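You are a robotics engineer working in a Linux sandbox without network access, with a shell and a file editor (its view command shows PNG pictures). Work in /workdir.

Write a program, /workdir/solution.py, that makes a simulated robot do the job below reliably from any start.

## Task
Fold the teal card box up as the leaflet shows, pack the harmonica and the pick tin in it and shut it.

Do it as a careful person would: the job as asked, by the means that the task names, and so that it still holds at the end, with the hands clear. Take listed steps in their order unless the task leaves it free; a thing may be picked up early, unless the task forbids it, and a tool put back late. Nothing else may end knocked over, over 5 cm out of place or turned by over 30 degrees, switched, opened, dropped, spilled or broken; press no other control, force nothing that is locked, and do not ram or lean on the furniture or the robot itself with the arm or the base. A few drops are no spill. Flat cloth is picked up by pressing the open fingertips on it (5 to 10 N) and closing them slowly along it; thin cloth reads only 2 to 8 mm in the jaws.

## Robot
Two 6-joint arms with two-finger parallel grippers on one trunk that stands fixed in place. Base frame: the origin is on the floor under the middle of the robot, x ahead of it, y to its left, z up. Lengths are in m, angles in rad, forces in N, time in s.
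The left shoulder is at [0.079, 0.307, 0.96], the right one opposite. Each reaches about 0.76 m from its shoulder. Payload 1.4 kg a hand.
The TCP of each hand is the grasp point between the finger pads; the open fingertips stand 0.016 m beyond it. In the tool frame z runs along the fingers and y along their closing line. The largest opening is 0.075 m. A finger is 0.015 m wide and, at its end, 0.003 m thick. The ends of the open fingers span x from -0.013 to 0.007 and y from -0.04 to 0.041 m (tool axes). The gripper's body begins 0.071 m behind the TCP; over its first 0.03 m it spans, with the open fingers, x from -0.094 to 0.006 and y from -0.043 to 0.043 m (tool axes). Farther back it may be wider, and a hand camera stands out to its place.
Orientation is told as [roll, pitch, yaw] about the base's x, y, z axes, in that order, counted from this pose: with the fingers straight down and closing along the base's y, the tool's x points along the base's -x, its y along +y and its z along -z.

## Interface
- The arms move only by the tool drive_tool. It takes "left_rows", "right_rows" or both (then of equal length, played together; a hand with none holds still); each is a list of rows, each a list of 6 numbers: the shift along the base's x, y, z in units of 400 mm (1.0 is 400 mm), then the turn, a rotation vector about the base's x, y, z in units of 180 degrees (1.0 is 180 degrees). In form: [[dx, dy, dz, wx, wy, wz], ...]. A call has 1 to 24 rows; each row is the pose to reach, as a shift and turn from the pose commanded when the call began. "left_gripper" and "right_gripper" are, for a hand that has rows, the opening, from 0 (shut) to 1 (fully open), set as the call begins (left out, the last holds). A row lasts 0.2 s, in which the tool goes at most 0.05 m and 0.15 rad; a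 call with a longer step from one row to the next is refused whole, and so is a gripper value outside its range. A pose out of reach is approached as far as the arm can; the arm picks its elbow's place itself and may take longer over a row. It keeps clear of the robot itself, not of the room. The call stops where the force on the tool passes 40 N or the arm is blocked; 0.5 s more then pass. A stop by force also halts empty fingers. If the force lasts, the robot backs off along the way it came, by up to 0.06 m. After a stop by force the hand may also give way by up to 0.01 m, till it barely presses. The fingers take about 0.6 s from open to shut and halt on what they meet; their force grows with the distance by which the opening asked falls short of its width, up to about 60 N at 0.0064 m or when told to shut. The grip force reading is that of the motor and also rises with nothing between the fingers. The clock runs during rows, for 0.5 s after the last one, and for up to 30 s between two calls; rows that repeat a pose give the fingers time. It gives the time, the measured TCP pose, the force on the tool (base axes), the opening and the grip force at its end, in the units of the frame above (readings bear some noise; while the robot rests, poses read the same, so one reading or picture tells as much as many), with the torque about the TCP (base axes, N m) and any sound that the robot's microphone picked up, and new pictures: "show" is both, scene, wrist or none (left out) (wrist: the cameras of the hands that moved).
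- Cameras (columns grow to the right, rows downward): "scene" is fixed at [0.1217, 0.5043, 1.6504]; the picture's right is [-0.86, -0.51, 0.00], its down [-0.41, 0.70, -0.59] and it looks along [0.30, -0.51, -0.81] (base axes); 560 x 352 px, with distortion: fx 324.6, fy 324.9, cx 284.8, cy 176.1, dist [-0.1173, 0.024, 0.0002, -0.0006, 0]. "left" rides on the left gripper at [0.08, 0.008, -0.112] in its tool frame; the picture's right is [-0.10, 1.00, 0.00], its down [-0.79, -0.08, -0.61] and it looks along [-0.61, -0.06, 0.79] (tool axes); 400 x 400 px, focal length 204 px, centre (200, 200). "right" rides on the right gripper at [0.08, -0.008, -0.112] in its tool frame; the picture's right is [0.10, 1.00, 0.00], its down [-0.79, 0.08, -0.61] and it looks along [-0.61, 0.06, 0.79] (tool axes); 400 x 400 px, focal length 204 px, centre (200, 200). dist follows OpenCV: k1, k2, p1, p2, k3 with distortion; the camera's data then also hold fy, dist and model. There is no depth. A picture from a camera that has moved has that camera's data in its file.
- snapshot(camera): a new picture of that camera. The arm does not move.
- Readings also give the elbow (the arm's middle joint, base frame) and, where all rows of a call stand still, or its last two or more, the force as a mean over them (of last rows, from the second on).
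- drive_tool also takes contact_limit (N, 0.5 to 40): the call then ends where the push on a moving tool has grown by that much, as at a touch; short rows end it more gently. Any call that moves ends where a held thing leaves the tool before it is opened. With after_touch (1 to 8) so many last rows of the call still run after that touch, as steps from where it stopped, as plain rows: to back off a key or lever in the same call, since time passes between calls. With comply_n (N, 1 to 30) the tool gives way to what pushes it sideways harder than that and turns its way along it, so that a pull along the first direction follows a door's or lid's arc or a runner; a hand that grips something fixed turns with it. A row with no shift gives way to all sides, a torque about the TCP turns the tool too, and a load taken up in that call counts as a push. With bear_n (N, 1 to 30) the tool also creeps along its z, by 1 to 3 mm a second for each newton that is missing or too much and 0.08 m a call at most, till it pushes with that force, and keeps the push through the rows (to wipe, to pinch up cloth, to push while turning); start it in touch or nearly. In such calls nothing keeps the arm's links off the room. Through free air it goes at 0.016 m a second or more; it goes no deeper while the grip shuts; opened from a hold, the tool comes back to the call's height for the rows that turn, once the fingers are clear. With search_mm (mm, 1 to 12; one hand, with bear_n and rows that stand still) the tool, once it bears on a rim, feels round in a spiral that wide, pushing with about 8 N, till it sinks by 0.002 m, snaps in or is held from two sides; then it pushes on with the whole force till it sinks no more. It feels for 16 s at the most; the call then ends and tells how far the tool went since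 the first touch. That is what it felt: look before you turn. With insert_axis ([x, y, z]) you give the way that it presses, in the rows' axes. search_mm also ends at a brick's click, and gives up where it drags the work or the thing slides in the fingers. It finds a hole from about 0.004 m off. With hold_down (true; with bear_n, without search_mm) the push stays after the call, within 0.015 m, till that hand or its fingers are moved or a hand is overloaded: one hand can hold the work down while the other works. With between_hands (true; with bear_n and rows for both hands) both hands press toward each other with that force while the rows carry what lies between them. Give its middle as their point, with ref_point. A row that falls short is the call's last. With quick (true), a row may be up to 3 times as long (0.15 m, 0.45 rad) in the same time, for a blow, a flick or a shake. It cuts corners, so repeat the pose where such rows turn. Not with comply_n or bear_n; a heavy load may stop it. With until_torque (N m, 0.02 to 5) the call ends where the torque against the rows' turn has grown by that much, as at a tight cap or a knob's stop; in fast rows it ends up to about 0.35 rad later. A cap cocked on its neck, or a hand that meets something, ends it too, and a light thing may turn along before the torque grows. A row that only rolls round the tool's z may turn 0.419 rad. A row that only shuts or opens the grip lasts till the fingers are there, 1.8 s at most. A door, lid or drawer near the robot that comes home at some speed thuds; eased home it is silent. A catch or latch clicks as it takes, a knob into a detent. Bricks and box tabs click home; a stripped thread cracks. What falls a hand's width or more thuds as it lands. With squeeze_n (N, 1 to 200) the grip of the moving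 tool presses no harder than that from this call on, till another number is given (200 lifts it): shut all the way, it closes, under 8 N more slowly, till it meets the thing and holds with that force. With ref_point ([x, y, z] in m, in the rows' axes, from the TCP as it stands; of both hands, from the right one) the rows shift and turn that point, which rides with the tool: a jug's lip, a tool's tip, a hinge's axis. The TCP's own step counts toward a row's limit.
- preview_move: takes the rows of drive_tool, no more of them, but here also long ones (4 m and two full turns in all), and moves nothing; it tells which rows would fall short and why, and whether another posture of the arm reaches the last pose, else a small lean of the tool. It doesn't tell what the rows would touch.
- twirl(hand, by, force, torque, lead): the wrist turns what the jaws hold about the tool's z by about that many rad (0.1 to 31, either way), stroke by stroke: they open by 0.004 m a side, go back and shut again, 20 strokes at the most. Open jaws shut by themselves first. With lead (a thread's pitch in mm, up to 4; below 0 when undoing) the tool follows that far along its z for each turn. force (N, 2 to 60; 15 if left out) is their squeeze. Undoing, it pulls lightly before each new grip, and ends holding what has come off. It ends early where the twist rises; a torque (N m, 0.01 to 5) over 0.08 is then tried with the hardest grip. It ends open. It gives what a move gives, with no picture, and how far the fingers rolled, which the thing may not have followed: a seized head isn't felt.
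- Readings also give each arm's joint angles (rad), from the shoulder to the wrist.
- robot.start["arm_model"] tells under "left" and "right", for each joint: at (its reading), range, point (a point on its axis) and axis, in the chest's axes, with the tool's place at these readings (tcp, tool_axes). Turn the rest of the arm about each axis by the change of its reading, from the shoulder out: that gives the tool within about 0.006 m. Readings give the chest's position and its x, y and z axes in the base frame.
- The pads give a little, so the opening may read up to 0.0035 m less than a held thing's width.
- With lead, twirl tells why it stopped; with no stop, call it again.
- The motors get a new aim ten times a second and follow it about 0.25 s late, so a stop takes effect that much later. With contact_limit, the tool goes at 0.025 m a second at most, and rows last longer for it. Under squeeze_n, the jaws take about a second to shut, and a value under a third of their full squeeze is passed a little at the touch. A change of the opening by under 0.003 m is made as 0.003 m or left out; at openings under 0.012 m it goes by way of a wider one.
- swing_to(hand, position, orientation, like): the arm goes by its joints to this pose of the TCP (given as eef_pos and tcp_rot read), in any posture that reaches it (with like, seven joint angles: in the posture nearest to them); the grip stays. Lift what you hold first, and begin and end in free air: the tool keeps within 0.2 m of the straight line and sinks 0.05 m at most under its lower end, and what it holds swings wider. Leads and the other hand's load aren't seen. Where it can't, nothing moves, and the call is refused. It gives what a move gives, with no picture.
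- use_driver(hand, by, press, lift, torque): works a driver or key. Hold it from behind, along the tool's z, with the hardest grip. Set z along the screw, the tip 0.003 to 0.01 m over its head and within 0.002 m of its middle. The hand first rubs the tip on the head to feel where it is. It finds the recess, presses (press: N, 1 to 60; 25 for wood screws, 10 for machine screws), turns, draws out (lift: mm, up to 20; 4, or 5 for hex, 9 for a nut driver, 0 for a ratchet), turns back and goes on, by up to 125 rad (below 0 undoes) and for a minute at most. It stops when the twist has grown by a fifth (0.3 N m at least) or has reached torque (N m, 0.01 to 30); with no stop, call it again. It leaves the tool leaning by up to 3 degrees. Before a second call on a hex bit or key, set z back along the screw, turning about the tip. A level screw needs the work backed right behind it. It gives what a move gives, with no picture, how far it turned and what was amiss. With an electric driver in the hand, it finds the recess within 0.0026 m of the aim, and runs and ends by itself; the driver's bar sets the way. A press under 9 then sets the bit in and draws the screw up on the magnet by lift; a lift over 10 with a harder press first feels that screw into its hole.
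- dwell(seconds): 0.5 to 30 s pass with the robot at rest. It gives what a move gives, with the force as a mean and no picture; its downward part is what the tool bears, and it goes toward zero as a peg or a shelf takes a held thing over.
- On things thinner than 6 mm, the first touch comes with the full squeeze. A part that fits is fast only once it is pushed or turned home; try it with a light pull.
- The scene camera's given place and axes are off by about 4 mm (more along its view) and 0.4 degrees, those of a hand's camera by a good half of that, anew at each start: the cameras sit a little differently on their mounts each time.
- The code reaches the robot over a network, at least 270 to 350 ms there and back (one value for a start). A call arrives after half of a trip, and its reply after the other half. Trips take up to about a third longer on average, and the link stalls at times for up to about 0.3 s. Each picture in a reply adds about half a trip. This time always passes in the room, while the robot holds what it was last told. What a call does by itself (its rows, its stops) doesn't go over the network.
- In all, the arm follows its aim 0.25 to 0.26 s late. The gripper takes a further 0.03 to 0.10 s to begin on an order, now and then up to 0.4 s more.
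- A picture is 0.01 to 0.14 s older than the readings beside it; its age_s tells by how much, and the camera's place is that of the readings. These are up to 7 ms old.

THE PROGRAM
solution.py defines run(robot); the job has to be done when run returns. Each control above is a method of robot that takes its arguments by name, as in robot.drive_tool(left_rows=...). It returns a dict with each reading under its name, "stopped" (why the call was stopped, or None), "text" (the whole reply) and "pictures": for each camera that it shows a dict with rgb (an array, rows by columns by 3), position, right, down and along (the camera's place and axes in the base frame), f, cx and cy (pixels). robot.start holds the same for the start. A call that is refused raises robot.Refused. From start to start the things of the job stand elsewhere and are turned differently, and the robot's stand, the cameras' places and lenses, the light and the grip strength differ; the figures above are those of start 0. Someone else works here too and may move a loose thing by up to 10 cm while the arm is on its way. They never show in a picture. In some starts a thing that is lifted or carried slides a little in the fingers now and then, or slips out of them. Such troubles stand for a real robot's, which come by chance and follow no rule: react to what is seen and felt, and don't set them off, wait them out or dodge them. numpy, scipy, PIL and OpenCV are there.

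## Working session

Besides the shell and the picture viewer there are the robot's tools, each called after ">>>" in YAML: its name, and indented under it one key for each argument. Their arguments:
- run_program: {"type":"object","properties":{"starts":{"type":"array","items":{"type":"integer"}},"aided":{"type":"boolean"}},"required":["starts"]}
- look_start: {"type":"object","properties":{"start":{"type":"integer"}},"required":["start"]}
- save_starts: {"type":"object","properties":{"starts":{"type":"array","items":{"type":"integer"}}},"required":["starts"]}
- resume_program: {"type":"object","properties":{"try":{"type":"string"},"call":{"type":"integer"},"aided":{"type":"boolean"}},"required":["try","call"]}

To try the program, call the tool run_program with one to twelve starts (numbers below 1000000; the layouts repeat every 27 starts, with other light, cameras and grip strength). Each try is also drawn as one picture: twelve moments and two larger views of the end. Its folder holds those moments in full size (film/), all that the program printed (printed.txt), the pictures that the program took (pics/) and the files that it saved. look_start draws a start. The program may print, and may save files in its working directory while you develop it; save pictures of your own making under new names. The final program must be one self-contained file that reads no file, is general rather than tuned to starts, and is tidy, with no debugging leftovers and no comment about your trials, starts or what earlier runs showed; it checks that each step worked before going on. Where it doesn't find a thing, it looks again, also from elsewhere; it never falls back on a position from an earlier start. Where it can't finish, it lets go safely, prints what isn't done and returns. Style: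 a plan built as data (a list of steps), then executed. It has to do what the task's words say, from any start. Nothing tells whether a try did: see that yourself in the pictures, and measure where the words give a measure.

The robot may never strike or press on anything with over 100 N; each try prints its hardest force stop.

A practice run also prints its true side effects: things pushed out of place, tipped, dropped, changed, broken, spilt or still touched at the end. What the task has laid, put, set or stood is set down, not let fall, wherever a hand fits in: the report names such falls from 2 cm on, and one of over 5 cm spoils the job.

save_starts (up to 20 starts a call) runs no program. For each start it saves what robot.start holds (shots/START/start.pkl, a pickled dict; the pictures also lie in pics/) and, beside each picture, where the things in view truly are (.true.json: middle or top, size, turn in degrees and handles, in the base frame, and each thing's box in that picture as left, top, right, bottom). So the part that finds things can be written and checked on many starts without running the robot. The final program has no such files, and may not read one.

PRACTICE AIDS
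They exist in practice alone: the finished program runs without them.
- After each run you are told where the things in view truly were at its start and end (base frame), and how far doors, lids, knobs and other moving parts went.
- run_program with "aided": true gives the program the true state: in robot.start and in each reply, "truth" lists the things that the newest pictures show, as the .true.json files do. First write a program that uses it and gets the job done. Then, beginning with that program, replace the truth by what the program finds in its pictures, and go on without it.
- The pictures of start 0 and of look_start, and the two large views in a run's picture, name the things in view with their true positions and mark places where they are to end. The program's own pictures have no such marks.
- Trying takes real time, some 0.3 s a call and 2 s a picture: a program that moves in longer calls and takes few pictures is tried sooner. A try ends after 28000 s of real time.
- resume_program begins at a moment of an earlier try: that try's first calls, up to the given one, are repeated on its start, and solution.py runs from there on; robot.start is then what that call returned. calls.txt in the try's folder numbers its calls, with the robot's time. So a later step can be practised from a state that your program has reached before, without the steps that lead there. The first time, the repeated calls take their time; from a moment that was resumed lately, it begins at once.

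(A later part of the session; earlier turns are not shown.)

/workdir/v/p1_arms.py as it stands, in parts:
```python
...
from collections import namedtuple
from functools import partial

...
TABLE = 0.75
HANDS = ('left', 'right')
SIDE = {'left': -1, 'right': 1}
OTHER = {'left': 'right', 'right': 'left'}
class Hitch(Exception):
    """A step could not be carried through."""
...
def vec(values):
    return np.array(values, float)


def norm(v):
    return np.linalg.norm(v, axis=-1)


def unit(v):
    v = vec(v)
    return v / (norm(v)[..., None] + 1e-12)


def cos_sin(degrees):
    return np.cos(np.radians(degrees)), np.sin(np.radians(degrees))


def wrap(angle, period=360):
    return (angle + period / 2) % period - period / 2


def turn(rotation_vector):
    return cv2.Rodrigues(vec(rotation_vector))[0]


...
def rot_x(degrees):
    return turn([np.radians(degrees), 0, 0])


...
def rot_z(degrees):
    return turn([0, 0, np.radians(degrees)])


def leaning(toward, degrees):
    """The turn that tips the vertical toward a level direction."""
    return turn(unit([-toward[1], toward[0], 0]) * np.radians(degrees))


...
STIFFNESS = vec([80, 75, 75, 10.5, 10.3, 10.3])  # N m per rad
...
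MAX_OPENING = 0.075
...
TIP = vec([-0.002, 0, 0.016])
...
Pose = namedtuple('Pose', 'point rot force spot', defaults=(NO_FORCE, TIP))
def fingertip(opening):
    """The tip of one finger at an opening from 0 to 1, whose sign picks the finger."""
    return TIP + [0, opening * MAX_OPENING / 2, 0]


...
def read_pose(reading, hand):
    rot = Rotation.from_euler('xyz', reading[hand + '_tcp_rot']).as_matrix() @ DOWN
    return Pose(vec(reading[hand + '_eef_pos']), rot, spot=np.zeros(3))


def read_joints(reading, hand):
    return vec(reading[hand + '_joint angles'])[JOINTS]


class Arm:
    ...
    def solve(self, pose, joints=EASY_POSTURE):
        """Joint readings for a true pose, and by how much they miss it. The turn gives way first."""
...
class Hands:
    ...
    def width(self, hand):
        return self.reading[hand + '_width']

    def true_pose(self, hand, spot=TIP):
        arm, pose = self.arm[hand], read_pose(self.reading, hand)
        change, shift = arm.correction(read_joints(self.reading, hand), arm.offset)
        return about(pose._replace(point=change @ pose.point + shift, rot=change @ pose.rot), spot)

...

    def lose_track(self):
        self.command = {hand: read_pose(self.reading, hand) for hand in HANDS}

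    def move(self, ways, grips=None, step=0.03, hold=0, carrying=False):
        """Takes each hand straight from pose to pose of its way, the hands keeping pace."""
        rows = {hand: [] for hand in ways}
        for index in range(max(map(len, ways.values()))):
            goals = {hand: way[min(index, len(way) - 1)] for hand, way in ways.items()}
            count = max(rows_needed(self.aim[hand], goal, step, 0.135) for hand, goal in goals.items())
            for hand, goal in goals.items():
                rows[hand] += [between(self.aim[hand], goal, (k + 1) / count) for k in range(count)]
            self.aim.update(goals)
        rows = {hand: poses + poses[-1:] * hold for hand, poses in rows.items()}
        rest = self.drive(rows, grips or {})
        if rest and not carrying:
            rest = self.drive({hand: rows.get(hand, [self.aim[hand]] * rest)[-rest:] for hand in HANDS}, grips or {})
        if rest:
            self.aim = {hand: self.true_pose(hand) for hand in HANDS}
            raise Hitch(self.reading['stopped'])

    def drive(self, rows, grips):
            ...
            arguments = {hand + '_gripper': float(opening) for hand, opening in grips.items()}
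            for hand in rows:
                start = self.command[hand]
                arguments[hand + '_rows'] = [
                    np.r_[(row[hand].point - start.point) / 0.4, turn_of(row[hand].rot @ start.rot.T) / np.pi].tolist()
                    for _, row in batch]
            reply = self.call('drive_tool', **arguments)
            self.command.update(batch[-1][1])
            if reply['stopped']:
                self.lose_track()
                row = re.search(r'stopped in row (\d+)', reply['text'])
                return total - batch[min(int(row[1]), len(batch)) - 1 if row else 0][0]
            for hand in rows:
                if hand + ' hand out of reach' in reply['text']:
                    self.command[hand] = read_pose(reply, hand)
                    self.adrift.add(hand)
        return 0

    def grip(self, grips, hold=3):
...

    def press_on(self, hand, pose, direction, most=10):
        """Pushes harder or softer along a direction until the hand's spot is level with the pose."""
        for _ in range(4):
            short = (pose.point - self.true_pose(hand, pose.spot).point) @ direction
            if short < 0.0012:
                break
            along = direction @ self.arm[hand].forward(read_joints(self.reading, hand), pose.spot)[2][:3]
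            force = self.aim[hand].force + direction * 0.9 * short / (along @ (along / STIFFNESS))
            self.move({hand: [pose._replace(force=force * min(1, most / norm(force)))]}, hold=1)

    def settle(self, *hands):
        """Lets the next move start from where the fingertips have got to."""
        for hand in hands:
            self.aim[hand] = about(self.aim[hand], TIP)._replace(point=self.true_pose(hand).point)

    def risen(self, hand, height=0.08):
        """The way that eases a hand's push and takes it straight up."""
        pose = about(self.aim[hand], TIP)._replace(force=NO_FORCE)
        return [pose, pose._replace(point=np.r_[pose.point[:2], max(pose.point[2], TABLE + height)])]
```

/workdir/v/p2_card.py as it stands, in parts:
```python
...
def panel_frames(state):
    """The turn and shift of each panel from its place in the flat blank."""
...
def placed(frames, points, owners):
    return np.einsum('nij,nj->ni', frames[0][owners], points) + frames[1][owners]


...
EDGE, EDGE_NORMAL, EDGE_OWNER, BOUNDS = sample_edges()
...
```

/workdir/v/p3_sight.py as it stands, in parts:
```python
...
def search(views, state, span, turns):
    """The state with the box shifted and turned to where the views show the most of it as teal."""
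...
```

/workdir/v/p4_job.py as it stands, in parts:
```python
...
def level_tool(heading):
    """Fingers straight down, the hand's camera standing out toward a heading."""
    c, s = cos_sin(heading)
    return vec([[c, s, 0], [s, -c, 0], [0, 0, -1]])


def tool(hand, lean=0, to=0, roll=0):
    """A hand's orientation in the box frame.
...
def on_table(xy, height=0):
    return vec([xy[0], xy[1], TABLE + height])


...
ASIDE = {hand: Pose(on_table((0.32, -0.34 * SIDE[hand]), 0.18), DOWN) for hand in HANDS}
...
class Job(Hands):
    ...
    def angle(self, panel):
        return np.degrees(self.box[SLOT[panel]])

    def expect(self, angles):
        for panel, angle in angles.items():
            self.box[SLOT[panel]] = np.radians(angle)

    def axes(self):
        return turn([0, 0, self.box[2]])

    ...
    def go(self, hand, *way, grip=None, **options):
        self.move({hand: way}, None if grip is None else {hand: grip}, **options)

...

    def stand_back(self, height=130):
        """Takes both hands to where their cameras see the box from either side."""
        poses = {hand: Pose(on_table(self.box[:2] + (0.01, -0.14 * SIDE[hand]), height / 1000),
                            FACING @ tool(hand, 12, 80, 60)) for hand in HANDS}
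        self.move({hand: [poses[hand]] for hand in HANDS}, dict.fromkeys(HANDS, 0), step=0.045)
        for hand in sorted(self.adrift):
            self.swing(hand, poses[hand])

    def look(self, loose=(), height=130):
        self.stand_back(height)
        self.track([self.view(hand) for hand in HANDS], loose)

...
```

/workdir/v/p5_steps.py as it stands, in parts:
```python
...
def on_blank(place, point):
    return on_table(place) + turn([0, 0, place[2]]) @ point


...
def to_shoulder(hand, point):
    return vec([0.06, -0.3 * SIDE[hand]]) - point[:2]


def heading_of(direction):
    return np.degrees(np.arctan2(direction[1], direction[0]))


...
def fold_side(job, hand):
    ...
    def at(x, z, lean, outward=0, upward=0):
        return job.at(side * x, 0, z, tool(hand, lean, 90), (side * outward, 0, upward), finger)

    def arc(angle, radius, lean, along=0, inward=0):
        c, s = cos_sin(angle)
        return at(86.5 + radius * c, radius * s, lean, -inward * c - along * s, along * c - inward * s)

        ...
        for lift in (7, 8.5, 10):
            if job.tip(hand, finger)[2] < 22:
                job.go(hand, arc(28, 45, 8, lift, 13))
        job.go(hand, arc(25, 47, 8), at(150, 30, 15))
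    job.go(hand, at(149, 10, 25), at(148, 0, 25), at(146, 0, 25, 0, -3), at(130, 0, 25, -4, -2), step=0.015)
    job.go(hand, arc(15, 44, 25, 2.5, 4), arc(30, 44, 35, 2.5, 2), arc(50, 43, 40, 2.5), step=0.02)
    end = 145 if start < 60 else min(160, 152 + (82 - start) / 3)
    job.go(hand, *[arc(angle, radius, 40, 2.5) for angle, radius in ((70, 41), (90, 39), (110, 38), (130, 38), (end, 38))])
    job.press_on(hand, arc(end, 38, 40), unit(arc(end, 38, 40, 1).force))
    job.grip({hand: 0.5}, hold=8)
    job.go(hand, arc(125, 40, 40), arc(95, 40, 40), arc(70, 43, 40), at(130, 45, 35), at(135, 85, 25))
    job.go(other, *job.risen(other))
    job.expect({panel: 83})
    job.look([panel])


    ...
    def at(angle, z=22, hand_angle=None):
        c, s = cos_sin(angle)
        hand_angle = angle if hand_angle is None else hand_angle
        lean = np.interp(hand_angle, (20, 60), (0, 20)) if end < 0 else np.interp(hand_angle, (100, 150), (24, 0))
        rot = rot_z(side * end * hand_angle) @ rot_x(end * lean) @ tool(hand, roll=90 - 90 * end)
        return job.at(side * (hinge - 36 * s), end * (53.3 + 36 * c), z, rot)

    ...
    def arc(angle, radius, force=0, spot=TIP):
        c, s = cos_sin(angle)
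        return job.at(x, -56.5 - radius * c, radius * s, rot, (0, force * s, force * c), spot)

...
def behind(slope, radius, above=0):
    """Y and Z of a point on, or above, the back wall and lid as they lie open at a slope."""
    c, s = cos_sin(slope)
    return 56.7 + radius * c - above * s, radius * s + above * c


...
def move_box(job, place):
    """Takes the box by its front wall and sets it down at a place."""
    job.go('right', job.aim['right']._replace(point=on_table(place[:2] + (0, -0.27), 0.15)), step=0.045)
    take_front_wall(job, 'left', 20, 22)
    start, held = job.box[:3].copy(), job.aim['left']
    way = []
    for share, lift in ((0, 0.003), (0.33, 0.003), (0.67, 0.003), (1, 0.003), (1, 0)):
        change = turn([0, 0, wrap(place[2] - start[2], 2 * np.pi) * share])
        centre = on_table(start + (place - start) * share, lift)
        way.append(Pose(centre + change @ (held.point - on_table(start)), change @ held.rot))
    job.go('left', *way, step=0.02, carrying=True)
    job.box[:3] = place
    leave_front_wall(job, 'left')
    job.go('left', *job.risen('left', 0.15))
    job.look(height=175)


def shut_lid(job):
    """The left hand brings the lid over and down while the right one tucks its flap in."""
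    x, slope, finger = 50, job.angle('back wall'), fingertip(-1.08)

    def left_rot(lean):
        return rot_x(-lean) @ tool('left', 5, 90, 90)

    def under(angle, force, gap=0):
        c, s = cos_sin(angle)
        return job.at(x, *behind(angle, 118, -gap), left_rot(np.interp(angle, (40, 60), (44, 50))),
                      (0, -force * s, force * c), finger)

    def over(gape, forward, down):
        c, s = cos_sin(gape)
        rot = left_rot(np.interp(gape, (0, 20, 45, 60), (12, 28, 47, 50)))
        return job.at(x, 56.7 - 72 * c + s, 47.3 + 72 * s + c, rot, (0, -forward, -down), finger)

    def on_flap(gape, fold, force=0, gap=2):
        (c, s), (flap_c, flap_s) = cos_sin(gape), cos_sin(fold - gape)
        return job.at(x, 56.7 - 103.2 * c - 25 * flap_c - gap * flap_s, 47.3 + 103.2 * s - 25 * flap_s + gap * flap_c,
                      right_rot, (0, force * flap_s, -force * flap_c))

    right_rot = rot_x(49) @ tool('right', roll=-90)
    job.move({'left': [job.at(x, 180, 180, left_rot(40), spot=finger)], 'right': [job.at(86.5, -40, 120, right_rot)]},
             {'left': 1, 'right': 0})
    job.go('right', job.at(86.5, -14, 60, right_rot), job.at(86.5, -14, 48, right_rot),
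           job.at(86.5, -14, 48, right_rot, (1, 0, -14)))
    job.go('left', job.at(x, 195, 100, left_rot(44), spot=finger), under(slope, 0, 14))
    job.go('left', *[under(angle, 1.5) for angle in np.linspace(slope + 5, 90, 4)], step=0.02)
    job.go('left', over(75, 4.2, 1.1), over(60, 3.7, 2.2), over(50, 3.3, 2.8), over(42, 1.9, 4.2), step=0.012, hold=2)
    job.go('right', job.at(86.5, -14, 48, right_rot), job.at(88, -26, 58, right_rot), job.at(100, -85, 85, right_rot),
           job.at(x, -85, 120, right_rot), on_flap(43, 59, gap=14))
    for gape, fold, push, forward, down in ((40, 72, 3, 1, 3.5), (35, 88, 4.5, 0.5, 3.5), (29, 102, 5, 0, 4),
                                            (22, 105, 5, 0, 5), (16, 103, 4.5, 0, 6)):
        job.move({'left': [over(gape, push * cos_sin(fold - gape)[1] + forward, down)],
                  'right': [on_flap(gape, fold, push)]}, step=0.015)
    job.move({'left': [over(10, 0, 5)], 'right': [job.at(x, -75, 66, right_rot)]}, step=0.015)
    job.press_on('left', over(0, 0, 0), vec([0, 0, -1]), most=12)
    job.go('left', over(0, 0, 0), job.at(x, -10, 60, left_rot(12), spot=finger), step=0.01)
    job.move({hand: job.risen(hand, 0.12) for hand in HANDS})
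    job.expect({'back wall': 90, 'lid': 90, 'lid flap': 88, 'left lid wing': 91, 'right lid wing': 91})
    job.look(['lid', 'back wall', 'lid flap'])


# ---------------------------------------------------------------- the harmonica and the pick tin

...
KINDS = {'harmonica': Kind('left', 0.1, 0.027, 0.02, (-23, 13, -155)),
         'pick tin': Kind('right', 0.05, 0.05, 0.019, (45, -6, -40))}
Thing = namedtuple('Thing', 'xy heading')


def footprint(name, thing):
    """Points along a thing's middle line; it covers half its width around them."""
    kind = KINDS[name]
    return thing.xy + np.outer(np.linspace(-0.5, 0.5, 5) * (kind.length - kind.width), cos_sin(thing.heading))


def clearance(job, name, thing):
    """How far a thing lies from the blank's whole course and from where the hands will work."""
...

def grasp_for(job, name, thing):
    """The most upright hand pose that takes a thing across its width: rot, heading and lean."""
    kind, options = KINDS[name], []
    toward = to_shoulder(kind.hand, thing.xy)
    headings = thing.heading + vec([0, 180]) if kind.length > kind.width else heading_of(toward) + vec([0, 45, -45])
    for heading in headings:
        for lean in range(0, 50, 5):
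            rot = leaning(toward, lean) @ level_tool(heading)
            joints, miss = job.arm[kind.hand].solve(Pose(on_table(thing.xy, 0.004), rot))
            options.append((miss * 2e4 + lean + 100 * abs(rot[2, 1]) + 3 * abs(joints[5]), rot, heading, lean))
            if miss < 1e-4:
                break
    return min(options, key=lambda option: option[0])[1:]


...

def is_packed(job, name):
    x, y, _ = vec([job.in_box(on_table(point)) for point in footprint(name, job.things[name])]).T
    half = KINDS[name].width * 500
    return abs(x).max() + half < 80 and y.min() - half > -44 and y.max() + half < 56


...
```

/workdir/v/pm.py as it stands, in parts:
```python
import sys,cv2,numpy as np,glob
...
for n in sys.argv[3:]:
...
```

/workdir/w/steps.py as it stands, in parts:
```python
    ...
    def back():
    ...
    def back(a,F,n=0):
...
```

```bash
cd /workdir; v/L 066 . 200 | head -60; ls runs/066_start3/pics | grep png | tr '\n' ' '
```

```text
##### /workdir/runs/066_start3
== [280] shut the lid (real 0s)
#281 515s l 50,181,182 aim 50,180,180 f 0,0,0 w75.0 | r 86,-39,124 aim 87,-40,120 f 0,0,0 w0.0 | 
      spy (386,-18,-1.0)  
#284 519s r 87,-19,43 aim 87,-14,48 f 1,0,-14 w0.0 | 
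      spy (386,-18,-1.0)  
#286 521s l 51,162,57 aim 50,162,54 f 0,0,0 w75.0 | 
      spy (386,-18,-1.0)  
#288 524s l 48,55,116 aim 50,57,118 f 0,-2,0 w75.0 | 
      spy (386,-18,-1.0) rbe=89 lbe=89 bw=82 l=14 
#290 528s l 45,4,92 aim 50,4,96 f 0,-2,-4 w75.0 | 
      spy (386,-18,-1.0) rbe=90 lbe=90 bw=90 l=49 
#292 532s r 48,-48,122 aim 50,-47,124 f 0,0,0 w0.0 | 
      spy (386,-18,-1.0) lbe=90 bw=90 l=49 
#294 534s l 45,2,88 aim 50,2,94 f 0,-3,-4 w75.0 | r 48,-45,98 aim 50,-45,102 f 0,2,-3 w0.0 | 
      spy (386,-18,-1.0) lbe=90 bw=90 l=53 lf=67 
#297 536s l 45,-3,83 aim 50,-2,89 f 0,-4,-4 w74.9 | r 47,-44,84 aim 50,-44,88 f 0,4,-3 w0.0 | 
      spy (386,-18,-1.0) lbe=90 bw=90 l=58 lf=83 
  !! {'hands': '12@1/2'}
#300 538s l 45,-7,77 aim 50,-6,83 f 0,-5,-4 w75.0 | r 48,-42,74 aim 50,-43,74 f 0,5,-1 w0.0 | 
      spy (386,-18,0.0) lbe=90 bw=89 l=66 lf=94 
  !! {'hands': '9@1/2'}
#303 541s l 45,-7,73 aim 50,-10,75 f 0,-5,-5 w74.8 | r 51,-41,70 aim 50,-44,61 f 0,5,-1 w0.0 | 
      spy (386,-18,0.0) lbe=89 bw=86 l=72 lf=91 
  !! {'hands': '12@0/1'}
#306 543s l 45,-7,72 aim 50,-12,68 f 0,-4,-6 w74.8 | r 52,-45,59 aim 50,-46,51 f 0,4,-0 w0.0 | 
      spy (386,-18,0.0) lbe=89 bw=88 l=70 lf=93 
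#309 546s l 46,-9,72 aim 50,-14,61 f 0,0,-5 w75.0 | r 46,-75,62 aim 50,-75,66 f 0,0,0 w0.0 | 
      spy (387,-20,-1.0) lbe=89 bw=88 l=70 lf=92 
#312 548s l 46,-7,70 aim 50,-15,48 f 0,0,-9 w74.9 | 
      spy (387,-20,-1.0) lbe=89 bw=85 l=73 lf=88 
#314 550s l 46,-7,69 aim 50,-15,48 f 0,0,-12 w75.0 | 
      spy (387,-20,-1.0) lbe=89 bw=85 l=74 lf=87 
#316 552s l 46,-7,69 aim 50,-15,48 f 0,0,-12 w75.0 | 
      spy (387,-20,-1.0) lbe=89 bw=85 l=74 lf=87 
#318 554s l 46,-7,69 aim 50,-15,48 f 0,0,-12 w75.0 | 
      spy (387,-21,-1.0) lbe=89 bw=85 l=74 lf=87 
#320 557s l 50,-12,71 aim 50,-10,60 f 0,0,0 w75.0 | 
      spy (387,-21,-1.0) lbe=90 bw=90 l=71 lf=61 
#322 559s l 48,31,117 aim 50,30,120 f 0,0,0 w75.0 | r 48,-75,117 aim 50,-75,120 f 0,0,0 w0.0 | 
      spy (386,-39,-9.0) rbe=88 lbe=88 bw=72 l=52 lf=61 
#325 563s l 10,139,128 aim 10,140,130 f 0,0,0 w0.0 | r 10,-140,130 aim 10,-140,130 f 0,0,0 w0.0 | 
      spy (386,-39,-9.0) bw=51 l=42 lf=60 llw=93 
   TRUE (386,-39,-9.0) rs=89 ls=89 rbe=86 lbe=86 fw=89 wt=81 iw=98 bw=51 l=42 lf=60 rlw=93 llw=93  
   err (1.0,21.0,9.0) bw+39 l+48 lf+27 [0.0s] 
FAILED shut the lid
PRINT FAILED shut the lid
#330 566s l -15,160,128 aim -14,161,130 f 0,0,0 w0.0 | r 30,-115,129 aim 29,-116,130 f 0,0,0 w0.0 | 
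      spy (386,-39,-9.0)  
#333 569s l -15,161,127 aim -14,161,130 f 0,0,0 w26.0 | r 30,-116,129 aim 29,-116,130 f 0,0,0 w26.0 | 
      spy (386,-39,-9.0)  
#336 572s l -15,161,128 aim -14,161,130 f 0,0,0 w26.0 | r 30,-116,129 aim 29,-116,130 f 0,0,0 w26.0 | 
      spy (386,-39,-9.0)  
real 124s
326_right.png 328_left.png 329_right.png 331_right.png 333_left.png 335_left.png 337_left.png 340_right.png 342_left.png 343_right.png 345_left.png 346_right.png 348_left.png 349_right.png 351_left.png 352_right.png 354_left.png 355_right.png 357_left.png 358_right.png 360_left.png 362_left.png 364_left.png 366_left.png 368_left.png 370_left.png 371_right.png 374_left.png 375_right.png 376_left.png 377_right.png 379_left.png 380_right.png 382_left.png 383_right.png 385_left.png 386_right.png 
```

```bash
cd /workdir; python3 v/pm.py 066 4 340 343 346 349 352 355 358 371 337 348 354 364
```

```text
(no output)
```

View /workdir/v/m.png

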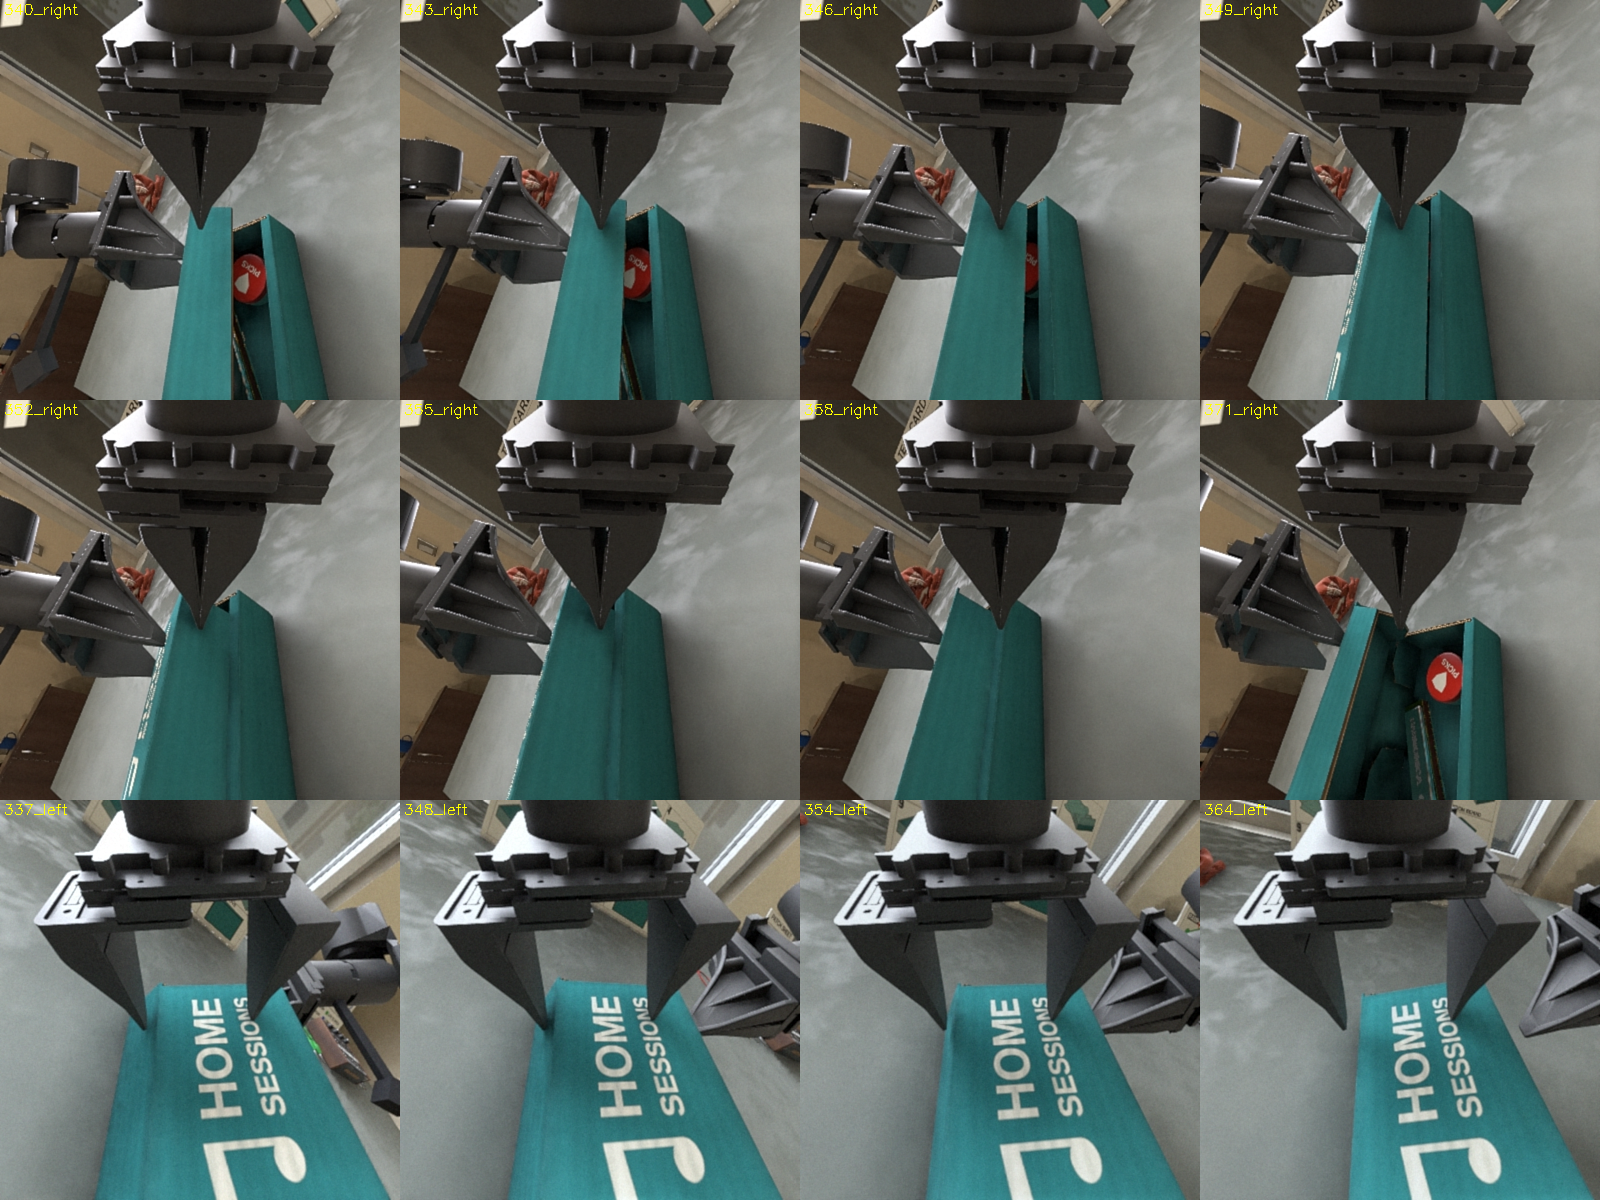

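```bash
cd /workdir; python3 - <<'E'
p='v/p1_arms.py'; s=open(p).read()
a=s.index("    def press_on("); b=s.index("    def settle(")
s=s[:a]+'''    def steer(self, directions, most=10, beyond=np.inf):
        """Pushes harder or softer along directions until the hands are level with their aims."""
        for _ in range(4):
            ways = {}
            for hand, direction in directions.items():
                aim = self.aim[hand]
                short = (aim.point - self.true_pose(hand, aim.spot).point) @ direction
                if not -beyond < short < 0.0012:
                    along = direction @ self.arm[hand].forward(read_joints(self.reading, hand), aim.spot)[2][:3]
                    force = aim.force + direction * 0.9 * short / (along @ (along / STIFFNESS))
                    ways[hand] = [aim._replace(force=force * min(1, most / norm(force)))]
            if not ways:
                break
            self.move(ways, hold=1)

'''+s[b:]
s=s.replace('''            if reply['stopped']:
                self.lose_track()
                row = re.search(r'stopped in row (\\d+)', reply['text'])
                return total - batch[min(int(row[1]), len(batch)) - 1 if row else 0][0]
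            for hand in rows:
                if hand + ' hand out of reach' in reply['text']:
                    self.command[hand] = read_pose(reply, hand)
                    self.adrift.add(hand)
        return 0
''','''            short = 'hand out of reach' in reply['text']
            if reply['stopped'] or short:
                self.lose_track(HANDS if reply['stopped'] else rows)
                self.adrift.update(rows if short else ())
                row = re.search(r'(?:stopped in|the arm can:) row (\\d+)', reply['text'])
                return total - batch[min(int(row[1]), len(batch)) - 1 if row else 0][0]
        return 0
''')
s=s.replace('''    def lose_track(self):
        self.command = {hand: read_pose(self.reading, hand) for hand in HANDS}
''','''    def lose_track(self, hands=HANDS):
        self.command.update({hand: read_pose(self.reading, hand) for hand in hands})
''')
s=s.replace("raise Hitch(self.reading['stopped'])","raise Hitch(self.reading['stopped'] or 'a hand could not get there')")
open(p,'w').write(s)

p='v/p5_steps.py'; s=open(p).read()
s=s.replace("job.press_on(hand, arc(end, 38, 40), unit(arc(end, 38, 40, 1).force))","job.steer({hand: unit(job.aim[hand].force)})")
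a=s.index("def shut_lid(job):"); b=s.index("# ---------------------------------------------------------------- the harmonica")
s=s[:a]+'''def shut_lid(job):
    """The left hand brings the lid over and down while the right one tucks its flap in."""
    x, finger, right_rot = 50, fingertip(-1.08), rot_x(49) @ tool('right', roll=-90)
    wall, lid = job.angle('back wall'), job.angle('lid')

    def on_lid(wall, lid, force=0, gap=0):
        c, s = cos_sin(wall + lid)
        point = vec(behind(wall, 46.9)) + vec([c, s]) * 72 + vec([s, -c]) * (1 + gap)
        lean = np.interp(wall + lid, (40, 60, 120, 135, 160, 180), (44, 50, 50, 47, 28, 12))
        return job.at(x, *point, rot_x(-lean) @ tool('left', 5, 90, 90), (0, -force * s, force * c), finger)

    def on_flap(lid, fold, force=0, gap=1):
        (c, s), (flap_c, flap_s) = cos_sin(lid), cos_sin(lid + fold - 90)
        point = vec([56.7 - 103.2 * s, 47.3 + 103.2 * c]) - vec([flap_c, flap_s]) * 27 + vec([-flap_s, flap_c]) * gap
        return job.at(x, *point, right_rot, (0, force * flap_s, -force * flap_c))

    def tuck(lid, fold, push):
        flap, forward = on_flap(lid, fold, push), job.axes() @ [0, -1, 0]
        held = on_lid(90, lid, 1)
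        extra = job.aim['left'].force - forward * (job.aim['left'].force @ forward)
        job.move({'left': [held._replace(force=extra + forward * (1 - flap.force @ forward))], 'right': [flap]},
                 step=0.015, hold=1)
        job.steer({'left': held.force, 'right': unit(flap.force)}, beyond=0.002)

    behind_lid = on_lid(wall, lid, gap=22)
    job.move({'left': [behind_lid._replace(point=np.r_[behind_lid.point[:2], TABLE + 0.18])],
              'right': [job.at(86.5, -40, 120, right_rot)]}, {'left': 1, 'right': 0})
    job.go('right', job.at(86.5, -14, 60, right_rot), job.at(86.5, -14, 48, right_rot),
           job.at(86.5, -14, 48, right_rot, (1, 0, -14)))
    job.go('left', behind_lid._replace(point=behind_lid.point + job.axes() @ [0, 0.02, 0.045]), on_lid(wall, lid, gap=14))
    job.go('left', *[on_lid(angle, lid, 1.5) for angle in np.linspace(wall + 5, 90, 4)], step=0.02)
    job.go('left', *[on_lid(90, angle, 4) for angle in (15, 30, 40) if angle > lid], on_lid(90, 48, 3), step=0.012, hold=2)
    job.go('right', job.at(86.5, -14, 48, right_rot), job.at(88, -26, 58, right_rot), job.at(100, -85, 85, right_rot),
           job.at(x, -85, 120, right_rot), on_flap(48, 59, gap=14))
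    job.move({'left': [on_lid(90, 50, 2.5)], 'right': [on_flap(50, 70, 2.5)]}, step=0.015)
    tuck(53, 90, 4)
    tuck(57, 111, 5)
    for lid, fold in ((64, 111), (71, 109)):
        job.move({'left': [on_lid(90, lid)._replace(force=job.aim['left'].force)],
                  'right': [on_flap(lid, fold, norm(job.aim['right'].force))]}, step=0.015, hold=1)
    job.move({'left': [on_lid(90, 80, 4)], 'right': [job.at(x, -75, 66, right_rot)]}, step=0.015)
    job.go('left', on_lid(90, 90, 4), step=0.015, hold=1)
    job.steer({'left': vec([0, 0, -1])}, most=10)
    job.settle('left')
    job.go('left', *[on_lid(90, lid, gap=2) for lid in (85, 70, 55, 40)], on_lid(70, 40, gap=20), step=0.02)
    job.move({hand: job.risen(hand, 0.17) for hand in HANDS})
    job.expect({'back wall': 90, 'lid': 90, 'lid flap': 88, 'left lid wing': 91, 'right lid wing': 91})
    job.look(['lid', 'back wall', 'lid flap'], height=175)


'''+s[b:]
open(p,'w').write(s)
E
v/mk "use_truth=True,item_truth=True,tries=1,resume='/workdir/runs/065_start3/state_280.pkl',spy=['shut']"
```

```text
(no output)
```

>>> resume_program:
  try: "065_start3"
  call: 280
  aided: true

```text
start 3: the program ran to its end; ended at 568 s after 51 calls; force stops 0; side effects: harmonica was dropped, not set down; harmonica was let fall 5 cm into its place; picture: runs/067_start3/film.png
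truly, at the start (base frame, m): teal card box middle [0.485, -0.059, 0.751], turned -90.0 degrees; harmonica middle [0.492, 0.273, 0.76], turned 141.0 degrees; teal card box inside top [0.487, -0.059, 0.753], turned -90.0 degrees; pick tin middle [0.522, -0.254, 0.759], turned -83.0 degrees; teal card box right front ear middle [0.402, -0.168, 0.751], turned to -0.0 degrees (shut 90.0, open 0.0); red plug middle [0.612, -0.483, 0.757], turned 90.0 degrees; red plug middle [0.612, -0.441, 0.757], turned 90.0 degrees; green plug middle [0.612, -0.524, 0.757], turned 90.0 degrees; green plug middle [0.612, -0.566, 0.757], turned 90.0 degrees
truly, at the end (base frame, m): teal card box inside top [0.385, -0.018, 0.753], turned -1.0 degrees; teal card box wall top middle [0.384, -0.073, 0.799], turned to 81.2 degrees (shut 90.0, open 0.0); teal card box front wall middle [0.384, -0.077, 0.775], turned to 89.5 degrees (shut 90.0, open 0.0); teal card box back wall middle [0.385, 0.038, 0.775], turned to 87.6 degrees (shut 90.0, open 0.0); teal card box inner wall middle [0.384, -0.069, 0.776], turned to 97.9 degrees (shut 90.0, open 0.0); teal card box lid flap middle [0.384, -0.065, 0.773], turned to 83.5 degrees (shut 90.0, open 0.0); teal card box lid middle [0.385, -0.013, 0.795], turned to 96.1 degrees (shut 90.0, open 0.0); teal card box right side middle [0.471, -0.021, 0.775], turned to 89.9 degrees (shut 90.0, open 0.0); teal card box left side middle [0.298, -0.019, 0.775], turned to 89.9 degrees (shut 90.0, open 0.0); red plug middle [0.612, -0.441, 0.757], turned 90.0 degrees; red plug middle [0.612, -0.483, 0.757], turned 90.0 degrees; orange t-shirt middle [0.735, 0.369, 0.784], its own corners (two of the hem, then the upper outer ends) [[0.814, 0.373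, 0.751], [0.744, 0.361, 0.751], [0.681, 0.464, 0.751], [0.788, 0.307, 0.751]], the middle of its top edge [0.654, 0.381, 0.76], 17% lying open
truly, parts that move: teal card box right front ear turns from 90 (shut) to 0 (open) degrees: -0 at the start, -0 to -0 on the way, -0 at the end; teal card box lid flap turns from 90 (shut) to 0 (open) degrees: 58.6 at the start, 58.6 to 120.9 on the way, 83.5 at the end; teal card box lid turns from 90 (shut) to 0 (open) degrees: 7.3 at the start, 7.3 to 96.1 on the way, 96.1 at the end; teal card box right lid wing turns from 90 (shut) to 0 (open) degrees: 93 at the start, 92.9 to 93 on the way, 92.9 at the end; teal card box left lid wing turns from 90 (shut) to 0 (open) degrees: 93.7 at the start, 93.7 to 93.7 on the way, 93.7 at the end; teal card box wall top turns from 90 (shut) to 0 (open) degrees: 81.2 at the start, 81.2 to 81.3 on the way, 81.2 at the end; teal card box back wall turns from 90 (shut) to 0 (open) degrees: 33.9 at the start, 33.9 to 90.5 on the way, 87.6 at the end; teal card box front wall turns from 90 (shut) to 0 (open) degrees: 89.4 at the start, 89.4 to 89.5 on the way, 89.5 at the end
ALL DONE
```

```bash
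cd /workdir; v/L 067 . 200 | head -70
```

```text
##### /workdir/runs/067_start3
== [280] shut the lid (real 0s)
#281 515s l 48,165,180 aim 50,165,180 f 0,0,0 w75.0 | r 86,-40,124 aim 87,-40,120 f 0,0,0 w0.0 | 
      spy (386,-18,-1.0)  
#284 519s r 86,-19,43 aim 87,-14,48 f 1,0,-14 w0.0 | 
      spy (386,-18,-1.0)  
#286 521s l 50,160,65 aim 50,159,63 f 0,0,0 w75.0 | 
      spy (386,-18,-1.0)  
#288 524s l 47,47,116 aim 50,48,118 f 0,-1,-0 w75.0 | 
      spy (386,-18,-1.0) rbe=89 lbe=89 bw=86 l=14 
#290 528s l 46,3,97 aim 50,4,96 f 0,-2,-2 w75.0 | 
      spy (386,-18,-1.0) rbe=90 lbe=90 bw=90 l=46 
#292 531s r 49,-51,120 aim 50,-50,122 f 0,0,0 w0.0 | 
      spy (386,-18,-1.0) rbe=90 lbe=90 bw=90 l=46 
#294 533s l 47,1,93 aim 50,2,94 f 0,-2,-2 w75.0 | r 50,-47,100 aim 50,-46,101 f 0,1,-2 w0.0 | 
      spy (386,-18,-1.0) rbe=90 lbe=90 bw=90 l=50 lf=71 
  !! {'hands': '18@2/3'}
#297 536s l 47,-2,91 aim 50,-0,91 f 0,-4,-2 w75.0 | r 49,-43,87 aim 50,-43,88 f 0,3,-2 w0.0 | 
      spy (386,-18,-1.0) rbe=90 lbe=90 bw=90 l=53 lf=89 
  !! {'hands': '3@2/3'}
#300 538s l 47,-5,88 aim 50,-3,87 f 0,-6,-2 w75.0 | r 49,-35,81 aim 50,-36,77 f 0,5,-1 w0.0 | 
      spy (386,-18,-1.0) rbe=90 lbe=90 bw=90 l=56 lf=112 
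  !! {'hands': '1@0/2'}
#303 541s l 47,-10,83 aim 50,-8,79 f 0,-6,-2 w75.0 | r 50,-35,71 aim 50,-39,66 f 0,5,-0 w0.0 | 
      spy (386,-19,-1.0) rbe=90 lbe=90 bw=90 l=61 lf=118 
  !! {'hands': '-1@0/2'}
#306 543s l 47,-14,77 aim 50,-11,71 f 0,-6,-2 w75.0 | r 49,-36,59 aim 50,-42,54 f 0,5,-0 w0.0 | 
      spy (386,-19,-1.0) rbe=90 lbe=90 bw=90 l=67 lf=121 
  !! {'hands': '6@0/4'}
#309 546s l 48,-13,58 aim 50,-14,60 f 0,-1,-4 w75.0 | r 47,-75,63 aim 50,-75,66 f 0,0,0 w0.0 | 
      spy (387,-21,-1.0) rbe=89 lbe=89 bw=86 l=84 lf=92 
#312 549s l 48,-15,56 aim 50,-15,48 f 0,-0,-4 w75.0 | 
      spy (387,-21,-1.0) rbe=90 lbe=90 bw=89 l=84 lf=94 
#314 550s l 49,-15,54 aim 50,-15,48 f 0,-0,-5 w75.0 | 
      spy (387,-21,-1.0) rbe=90 lbe=90 bw=89 l=85 lf=94 
#316 552s l 48,-15,53 aim 50,-15,48 f 0,-0,-7 w75.0 | 
      spy (387,-21,-1.0) rbe=90 lbe=90 bw=89 l=85 lf=94 
#318 554s l 48,-16,53 aim 50,-15,48 f 0,-0,-8 w75.0 | 
      spy (387,-21,-1.0) rbe=90 lbe=90 bw=90 l=85 lf=94 
#320 556s l 45,-11,42 aim 50,-15,48 f 0,-0,-8 w75.0 | 
      spy (385,-20,-1.0) rbe=89 lbe=89 bw=88 l=96 lf=83 
#322 560s l 49,67,116 aim 50,68,119 f 0,0,0 w75.0 | 
      spy (385,-20,-1.0) rbe=89 lbe=89 bw=88 l=96 lf=84 
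#324 562s l 48,95,165 aim 50,94,170 f 0,0,0 w75.0 | r 47,-74,166 aim 50,-75,170 f 0,0,0 w0.0 | 
      spy (385,-20,-1.0) rbe=89 lbe=89 bw=88 l=96 lf=84 
#327 566s l 11,139,173 aim 10,140,175 f 0,0,0 w0.0 | r 9,-140,174 aim 10,-140,175 f 0,0,0 w0.0 | 
      spy (385,-20,-1.0) rbe=89 lbe=89 bw=88 l=96 lf=84 
   TRUE (385,-20,-1.0) rs=90 ls=90 rbe=89 lbe=89 fw=90 wt=81 iw=98 bw=88 l=96  
   err (2.0,2.0,1.0) rbe-5 lbe-5 l-6 [0.0s] 
ALL DONE
PRINT ALL DONE
real 85s
```

```bash
cd /workdir; python3 - <<'E'
p='v/p5_steps.py'; s=open(p).read()
s=s.replace("""    job.go('left', on_lid(90, 90, 4), step=0.015, hold=1)
    job.steer({'left': vec([0, 0, -1])}, most=10)
    job.settle('left')
    job.go('left', *[on_lid(90, lid, gap=2) for lid in (85, 70, 55, 40)], on_lid(70, 40, gap=20), step=0.02)
""","""    job.move({'left': [on_lid(90, 88, 3)],
              'right': [job.at(70, -70, 76, right_rot), job.at(84, -36, 72, right_rot)]}, step=0.015)
    job.move({'left': [on_lid(90, 88)], 'right': [job.at(84, -36, 48, right_rot), job.at(84, -36, 48, right_rot, (0, 0, -13))]},
             step=0.012, hold=2)
    job.go('right', job.at(84, -36, 48, right_rot), job.at(84, -60, 70, right_rot), job.at(84, -90, 80, right_rot))
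    job.go('left', *[on_lid(90, lid, gap=2) for lid in (85, 70, 55, 40)], on_lid(70, 40, gap=20), step=0.02)
""")
a=s.index("def grasp_for("); b=s.index("def is_packed(")
s=s[:a]+'''def obstacles(job, name):
    """Points over which a finger cannot come down: the box's raised panels and the other thing."""
    card = placed(panel_frames(job.box), EDGE, EDGE_OWNER)
    ring = vec(cos_sin(np.arange(0, 360, 20))).T
    others = [point + ring * KINDS[other].width / 2
              for other, thing in job.things.items() if other != name for point in footprint(other, thing)]
    return np.concatenate([card[card[:, 2] > TABLE + 0.008, :2], *others])


def grasp_for(job, name, thing):
    """The best way to take a thing across its width: upright, and with room for the fingers."""
    kind, options, around = KINDS[name], [], obstacles(job, name)
    toward = to_shoulder(kind.hand, thing.xy)
    is_round = kind.length == kind.width
    for heading in heading_of(toward) + np.arange(-75, 76, 15) if is_round else thing.heading + vec([0, 180]):
        fingers = thing.xy + np.outer((1, -1), cos_sin(heading + 90)) * (kind.width / 2 + 0.008)
        room = min(norm(around - fingers[:, None]).min(), 0.025)
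        for lean in range(0, 50, 5):
            rot = leaning(toward, lean) @ level_tool(heading)
            joints, miss = job.arm[kind.hand].solve(Pose(on_table(thing.xy, 0.004), rot))
            cost = miss * 2e4 + lean + 100 * abs(rot[2, 1]) + 3 * abs(joints[5]) - 2000 * room
            options.append((cost, Grasp(rot, heading, lean, min(kind.width + 0.008 + 0.8 * room, MAX_OPENING))))
            if miss < 1e-4:
                break
    return min(options, key=lambda option: option[0])[1]


def take(job, name):
    """Grasps a thing, looking at it once more from close by."""
    kind = KINDS[name]
    hand = kind.hand
    job.step_aside(OTHER[hand])
    for _ in range(4):
        thing = job.things[name]
        grasp = grasp_for(job, name, thing)
        job.go(hand, *[Pose(on_table(thing.xy, z), grasp.rot) for z in (0.13, 0.075)], grip=1, step=0.045)
        job.find(name, near=thing)
        if norm(job.things[name].xy - thing.xy) < 0.02 and abs(wrap(job.things[name].heading - thing.heading, 180)) < 15:
            break
    thing = job.things[name]
    grasp = grasp_for(job, name, thing)
    lowest = 0.004 + abs(grasp.rot[2, 1]) * grasp.opening / 2
    job.go(hand, *[Pose(on_table(thing.xy, z), grasp.rot) for z in (0.06, 0.04, 0.025, 0.012, lowest)],
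           grip=grasp.opening / MAX_OPENING, step=0.02)
    if job.true_pose(hand).point[2] > TABLE + lowest + 0.009:
        raise Hitch('the fingers did not get down beside the ' + name)
    job.grip({hand: 0}, hold=4)
    if abs(job.width(hand) - kind.width + 0.001) > 0.005:
        raise Hitch('the fingers missed the ' + name)
    return grasp


def carry(job, name, goal, lift):
    """Takes a thing over to a place and sets it down there, or else puts it back."""
    kind = KINDS[name]
    hand, grasp, thing = kind.hand, take(job, name), job.things[name]
    held, along = job.true_pose(hand), vec([*cos_sin(grasp.heading), 0])
    foot = on_table(held.point + along * (along @ (on_table(thing.xy) - held.point)))
    spot, level = TIP + (foot - held.point) @ held.rot, turn(along * np.arcsin(held.rot[2, 1])) @ grasp.rot
    easy = heading_of(to_shoulder(hand, (thing.xy + goal.xy) / 2))
    swivel = wrap(goal.heading - easy) - wrap(grasp.heading - easy)

    def on_way(share, height, force=0):
        return Pose(on_table(foot[:2] + (goal.xy - foot[:2]) * share, height), rot_z(swivel * share) @ level,
                    vec([0, 0, -force]), spot)

    def set_down(start, end):
        job.go(hand, *[on_way(share, lift) for share in (start, 0.5, end)], carrying=True)
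        if job.width(hand) < kind.width - 0.006:
            raise Hitch(f'the {name} slipped out')
        job.go(hand, on_way(end, 0.009), on_way(end, 0, 1.5), step=0.012, carrying=True)
        return job.true_pose(hand, spot).point[2] < TABLE + 0.012

    job.things[name] = goal if set_down(0, 1) or not set_down(1, 0) else thing
    job.grip({hand: (kind.width + 0.008) / MAX_OPENING})
    job.go(hand, *job.risen(hand, 0.09))
    job.find(name, near=job.things[name])


def set_aside(job, name):
    """Lays a thing beside the work place, out of the blank's way."""
    y = -SIDE[KINDS[name].hand]
    spots = [Thing(vec([x, y * far]), 180) for x in (0.4, 0.44) for far in (0.25, 0.28, 0.31, 0.34)]
    spot = max(spots, key=lambda s: min(clearance(job, name, s), 0.05) - 0.05 * norm(s.xy - job.things[name].xy))
    carry(job, name, spot, 0.015)


def pack(job, name):
    if grasp_for(job, name, job.things[name]).lean > 15:
        set_aside(job, name)
    x, y, heading = KINDS[name].in_box
    carry(job, name, Thing(on_blank(job.box, vec([x, y, 0]) / 1000)[:2], heading + np.degrees(job.box[2])), 0.064)
    job.look()


'''+s[b:]
s=s.replace("""Thing = namedtuple('Thing', 'xy heading')
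""","""Thing = namedtuple('Thing', 'xy heading')
Grasp = namedtuple('Grasp', 'rot heading lean opening')
""")
s=s.replace("""    job.go('right', job.aim['right']._replace(point=on_table(place[:2] + (0, -0.27), 0.15)), step=0.045)
""","""    job.step_aside('right')
""")
open(p,'w').write(s)
p='v/p4_job.py'; s=open(p).read()
s=s.replace('''    def stand_back(self''','''    def step_aside(self, hand):
        self.go(hand, self.risen(hand, 0.13)[1], ASIDE[hand], step=0.045)

    def stand_back(self''')
s=s.replace('''        self.move({hand: [poses[hand]] for hand in HANDS}, dict.fromkeys(HANDS, 0), step=0.045)
''','''        with suppress(Hitch):
            self.move({hand: [poses[hand]] for hand in HANDS}, dict.fromkeys(HANDS, 0), step=0.045)
''')
open(p,'w').write(s)
p='v/p1_arms.py'; s=open(p).read()
s=s.replace("from functools import partial","from contextlib import suppress\nfrom functools import partial")
open(p,'w').write(s)
E
v/mk "use_truth=True,item_truth=True,tries=3"
```

```text
(no output)
```

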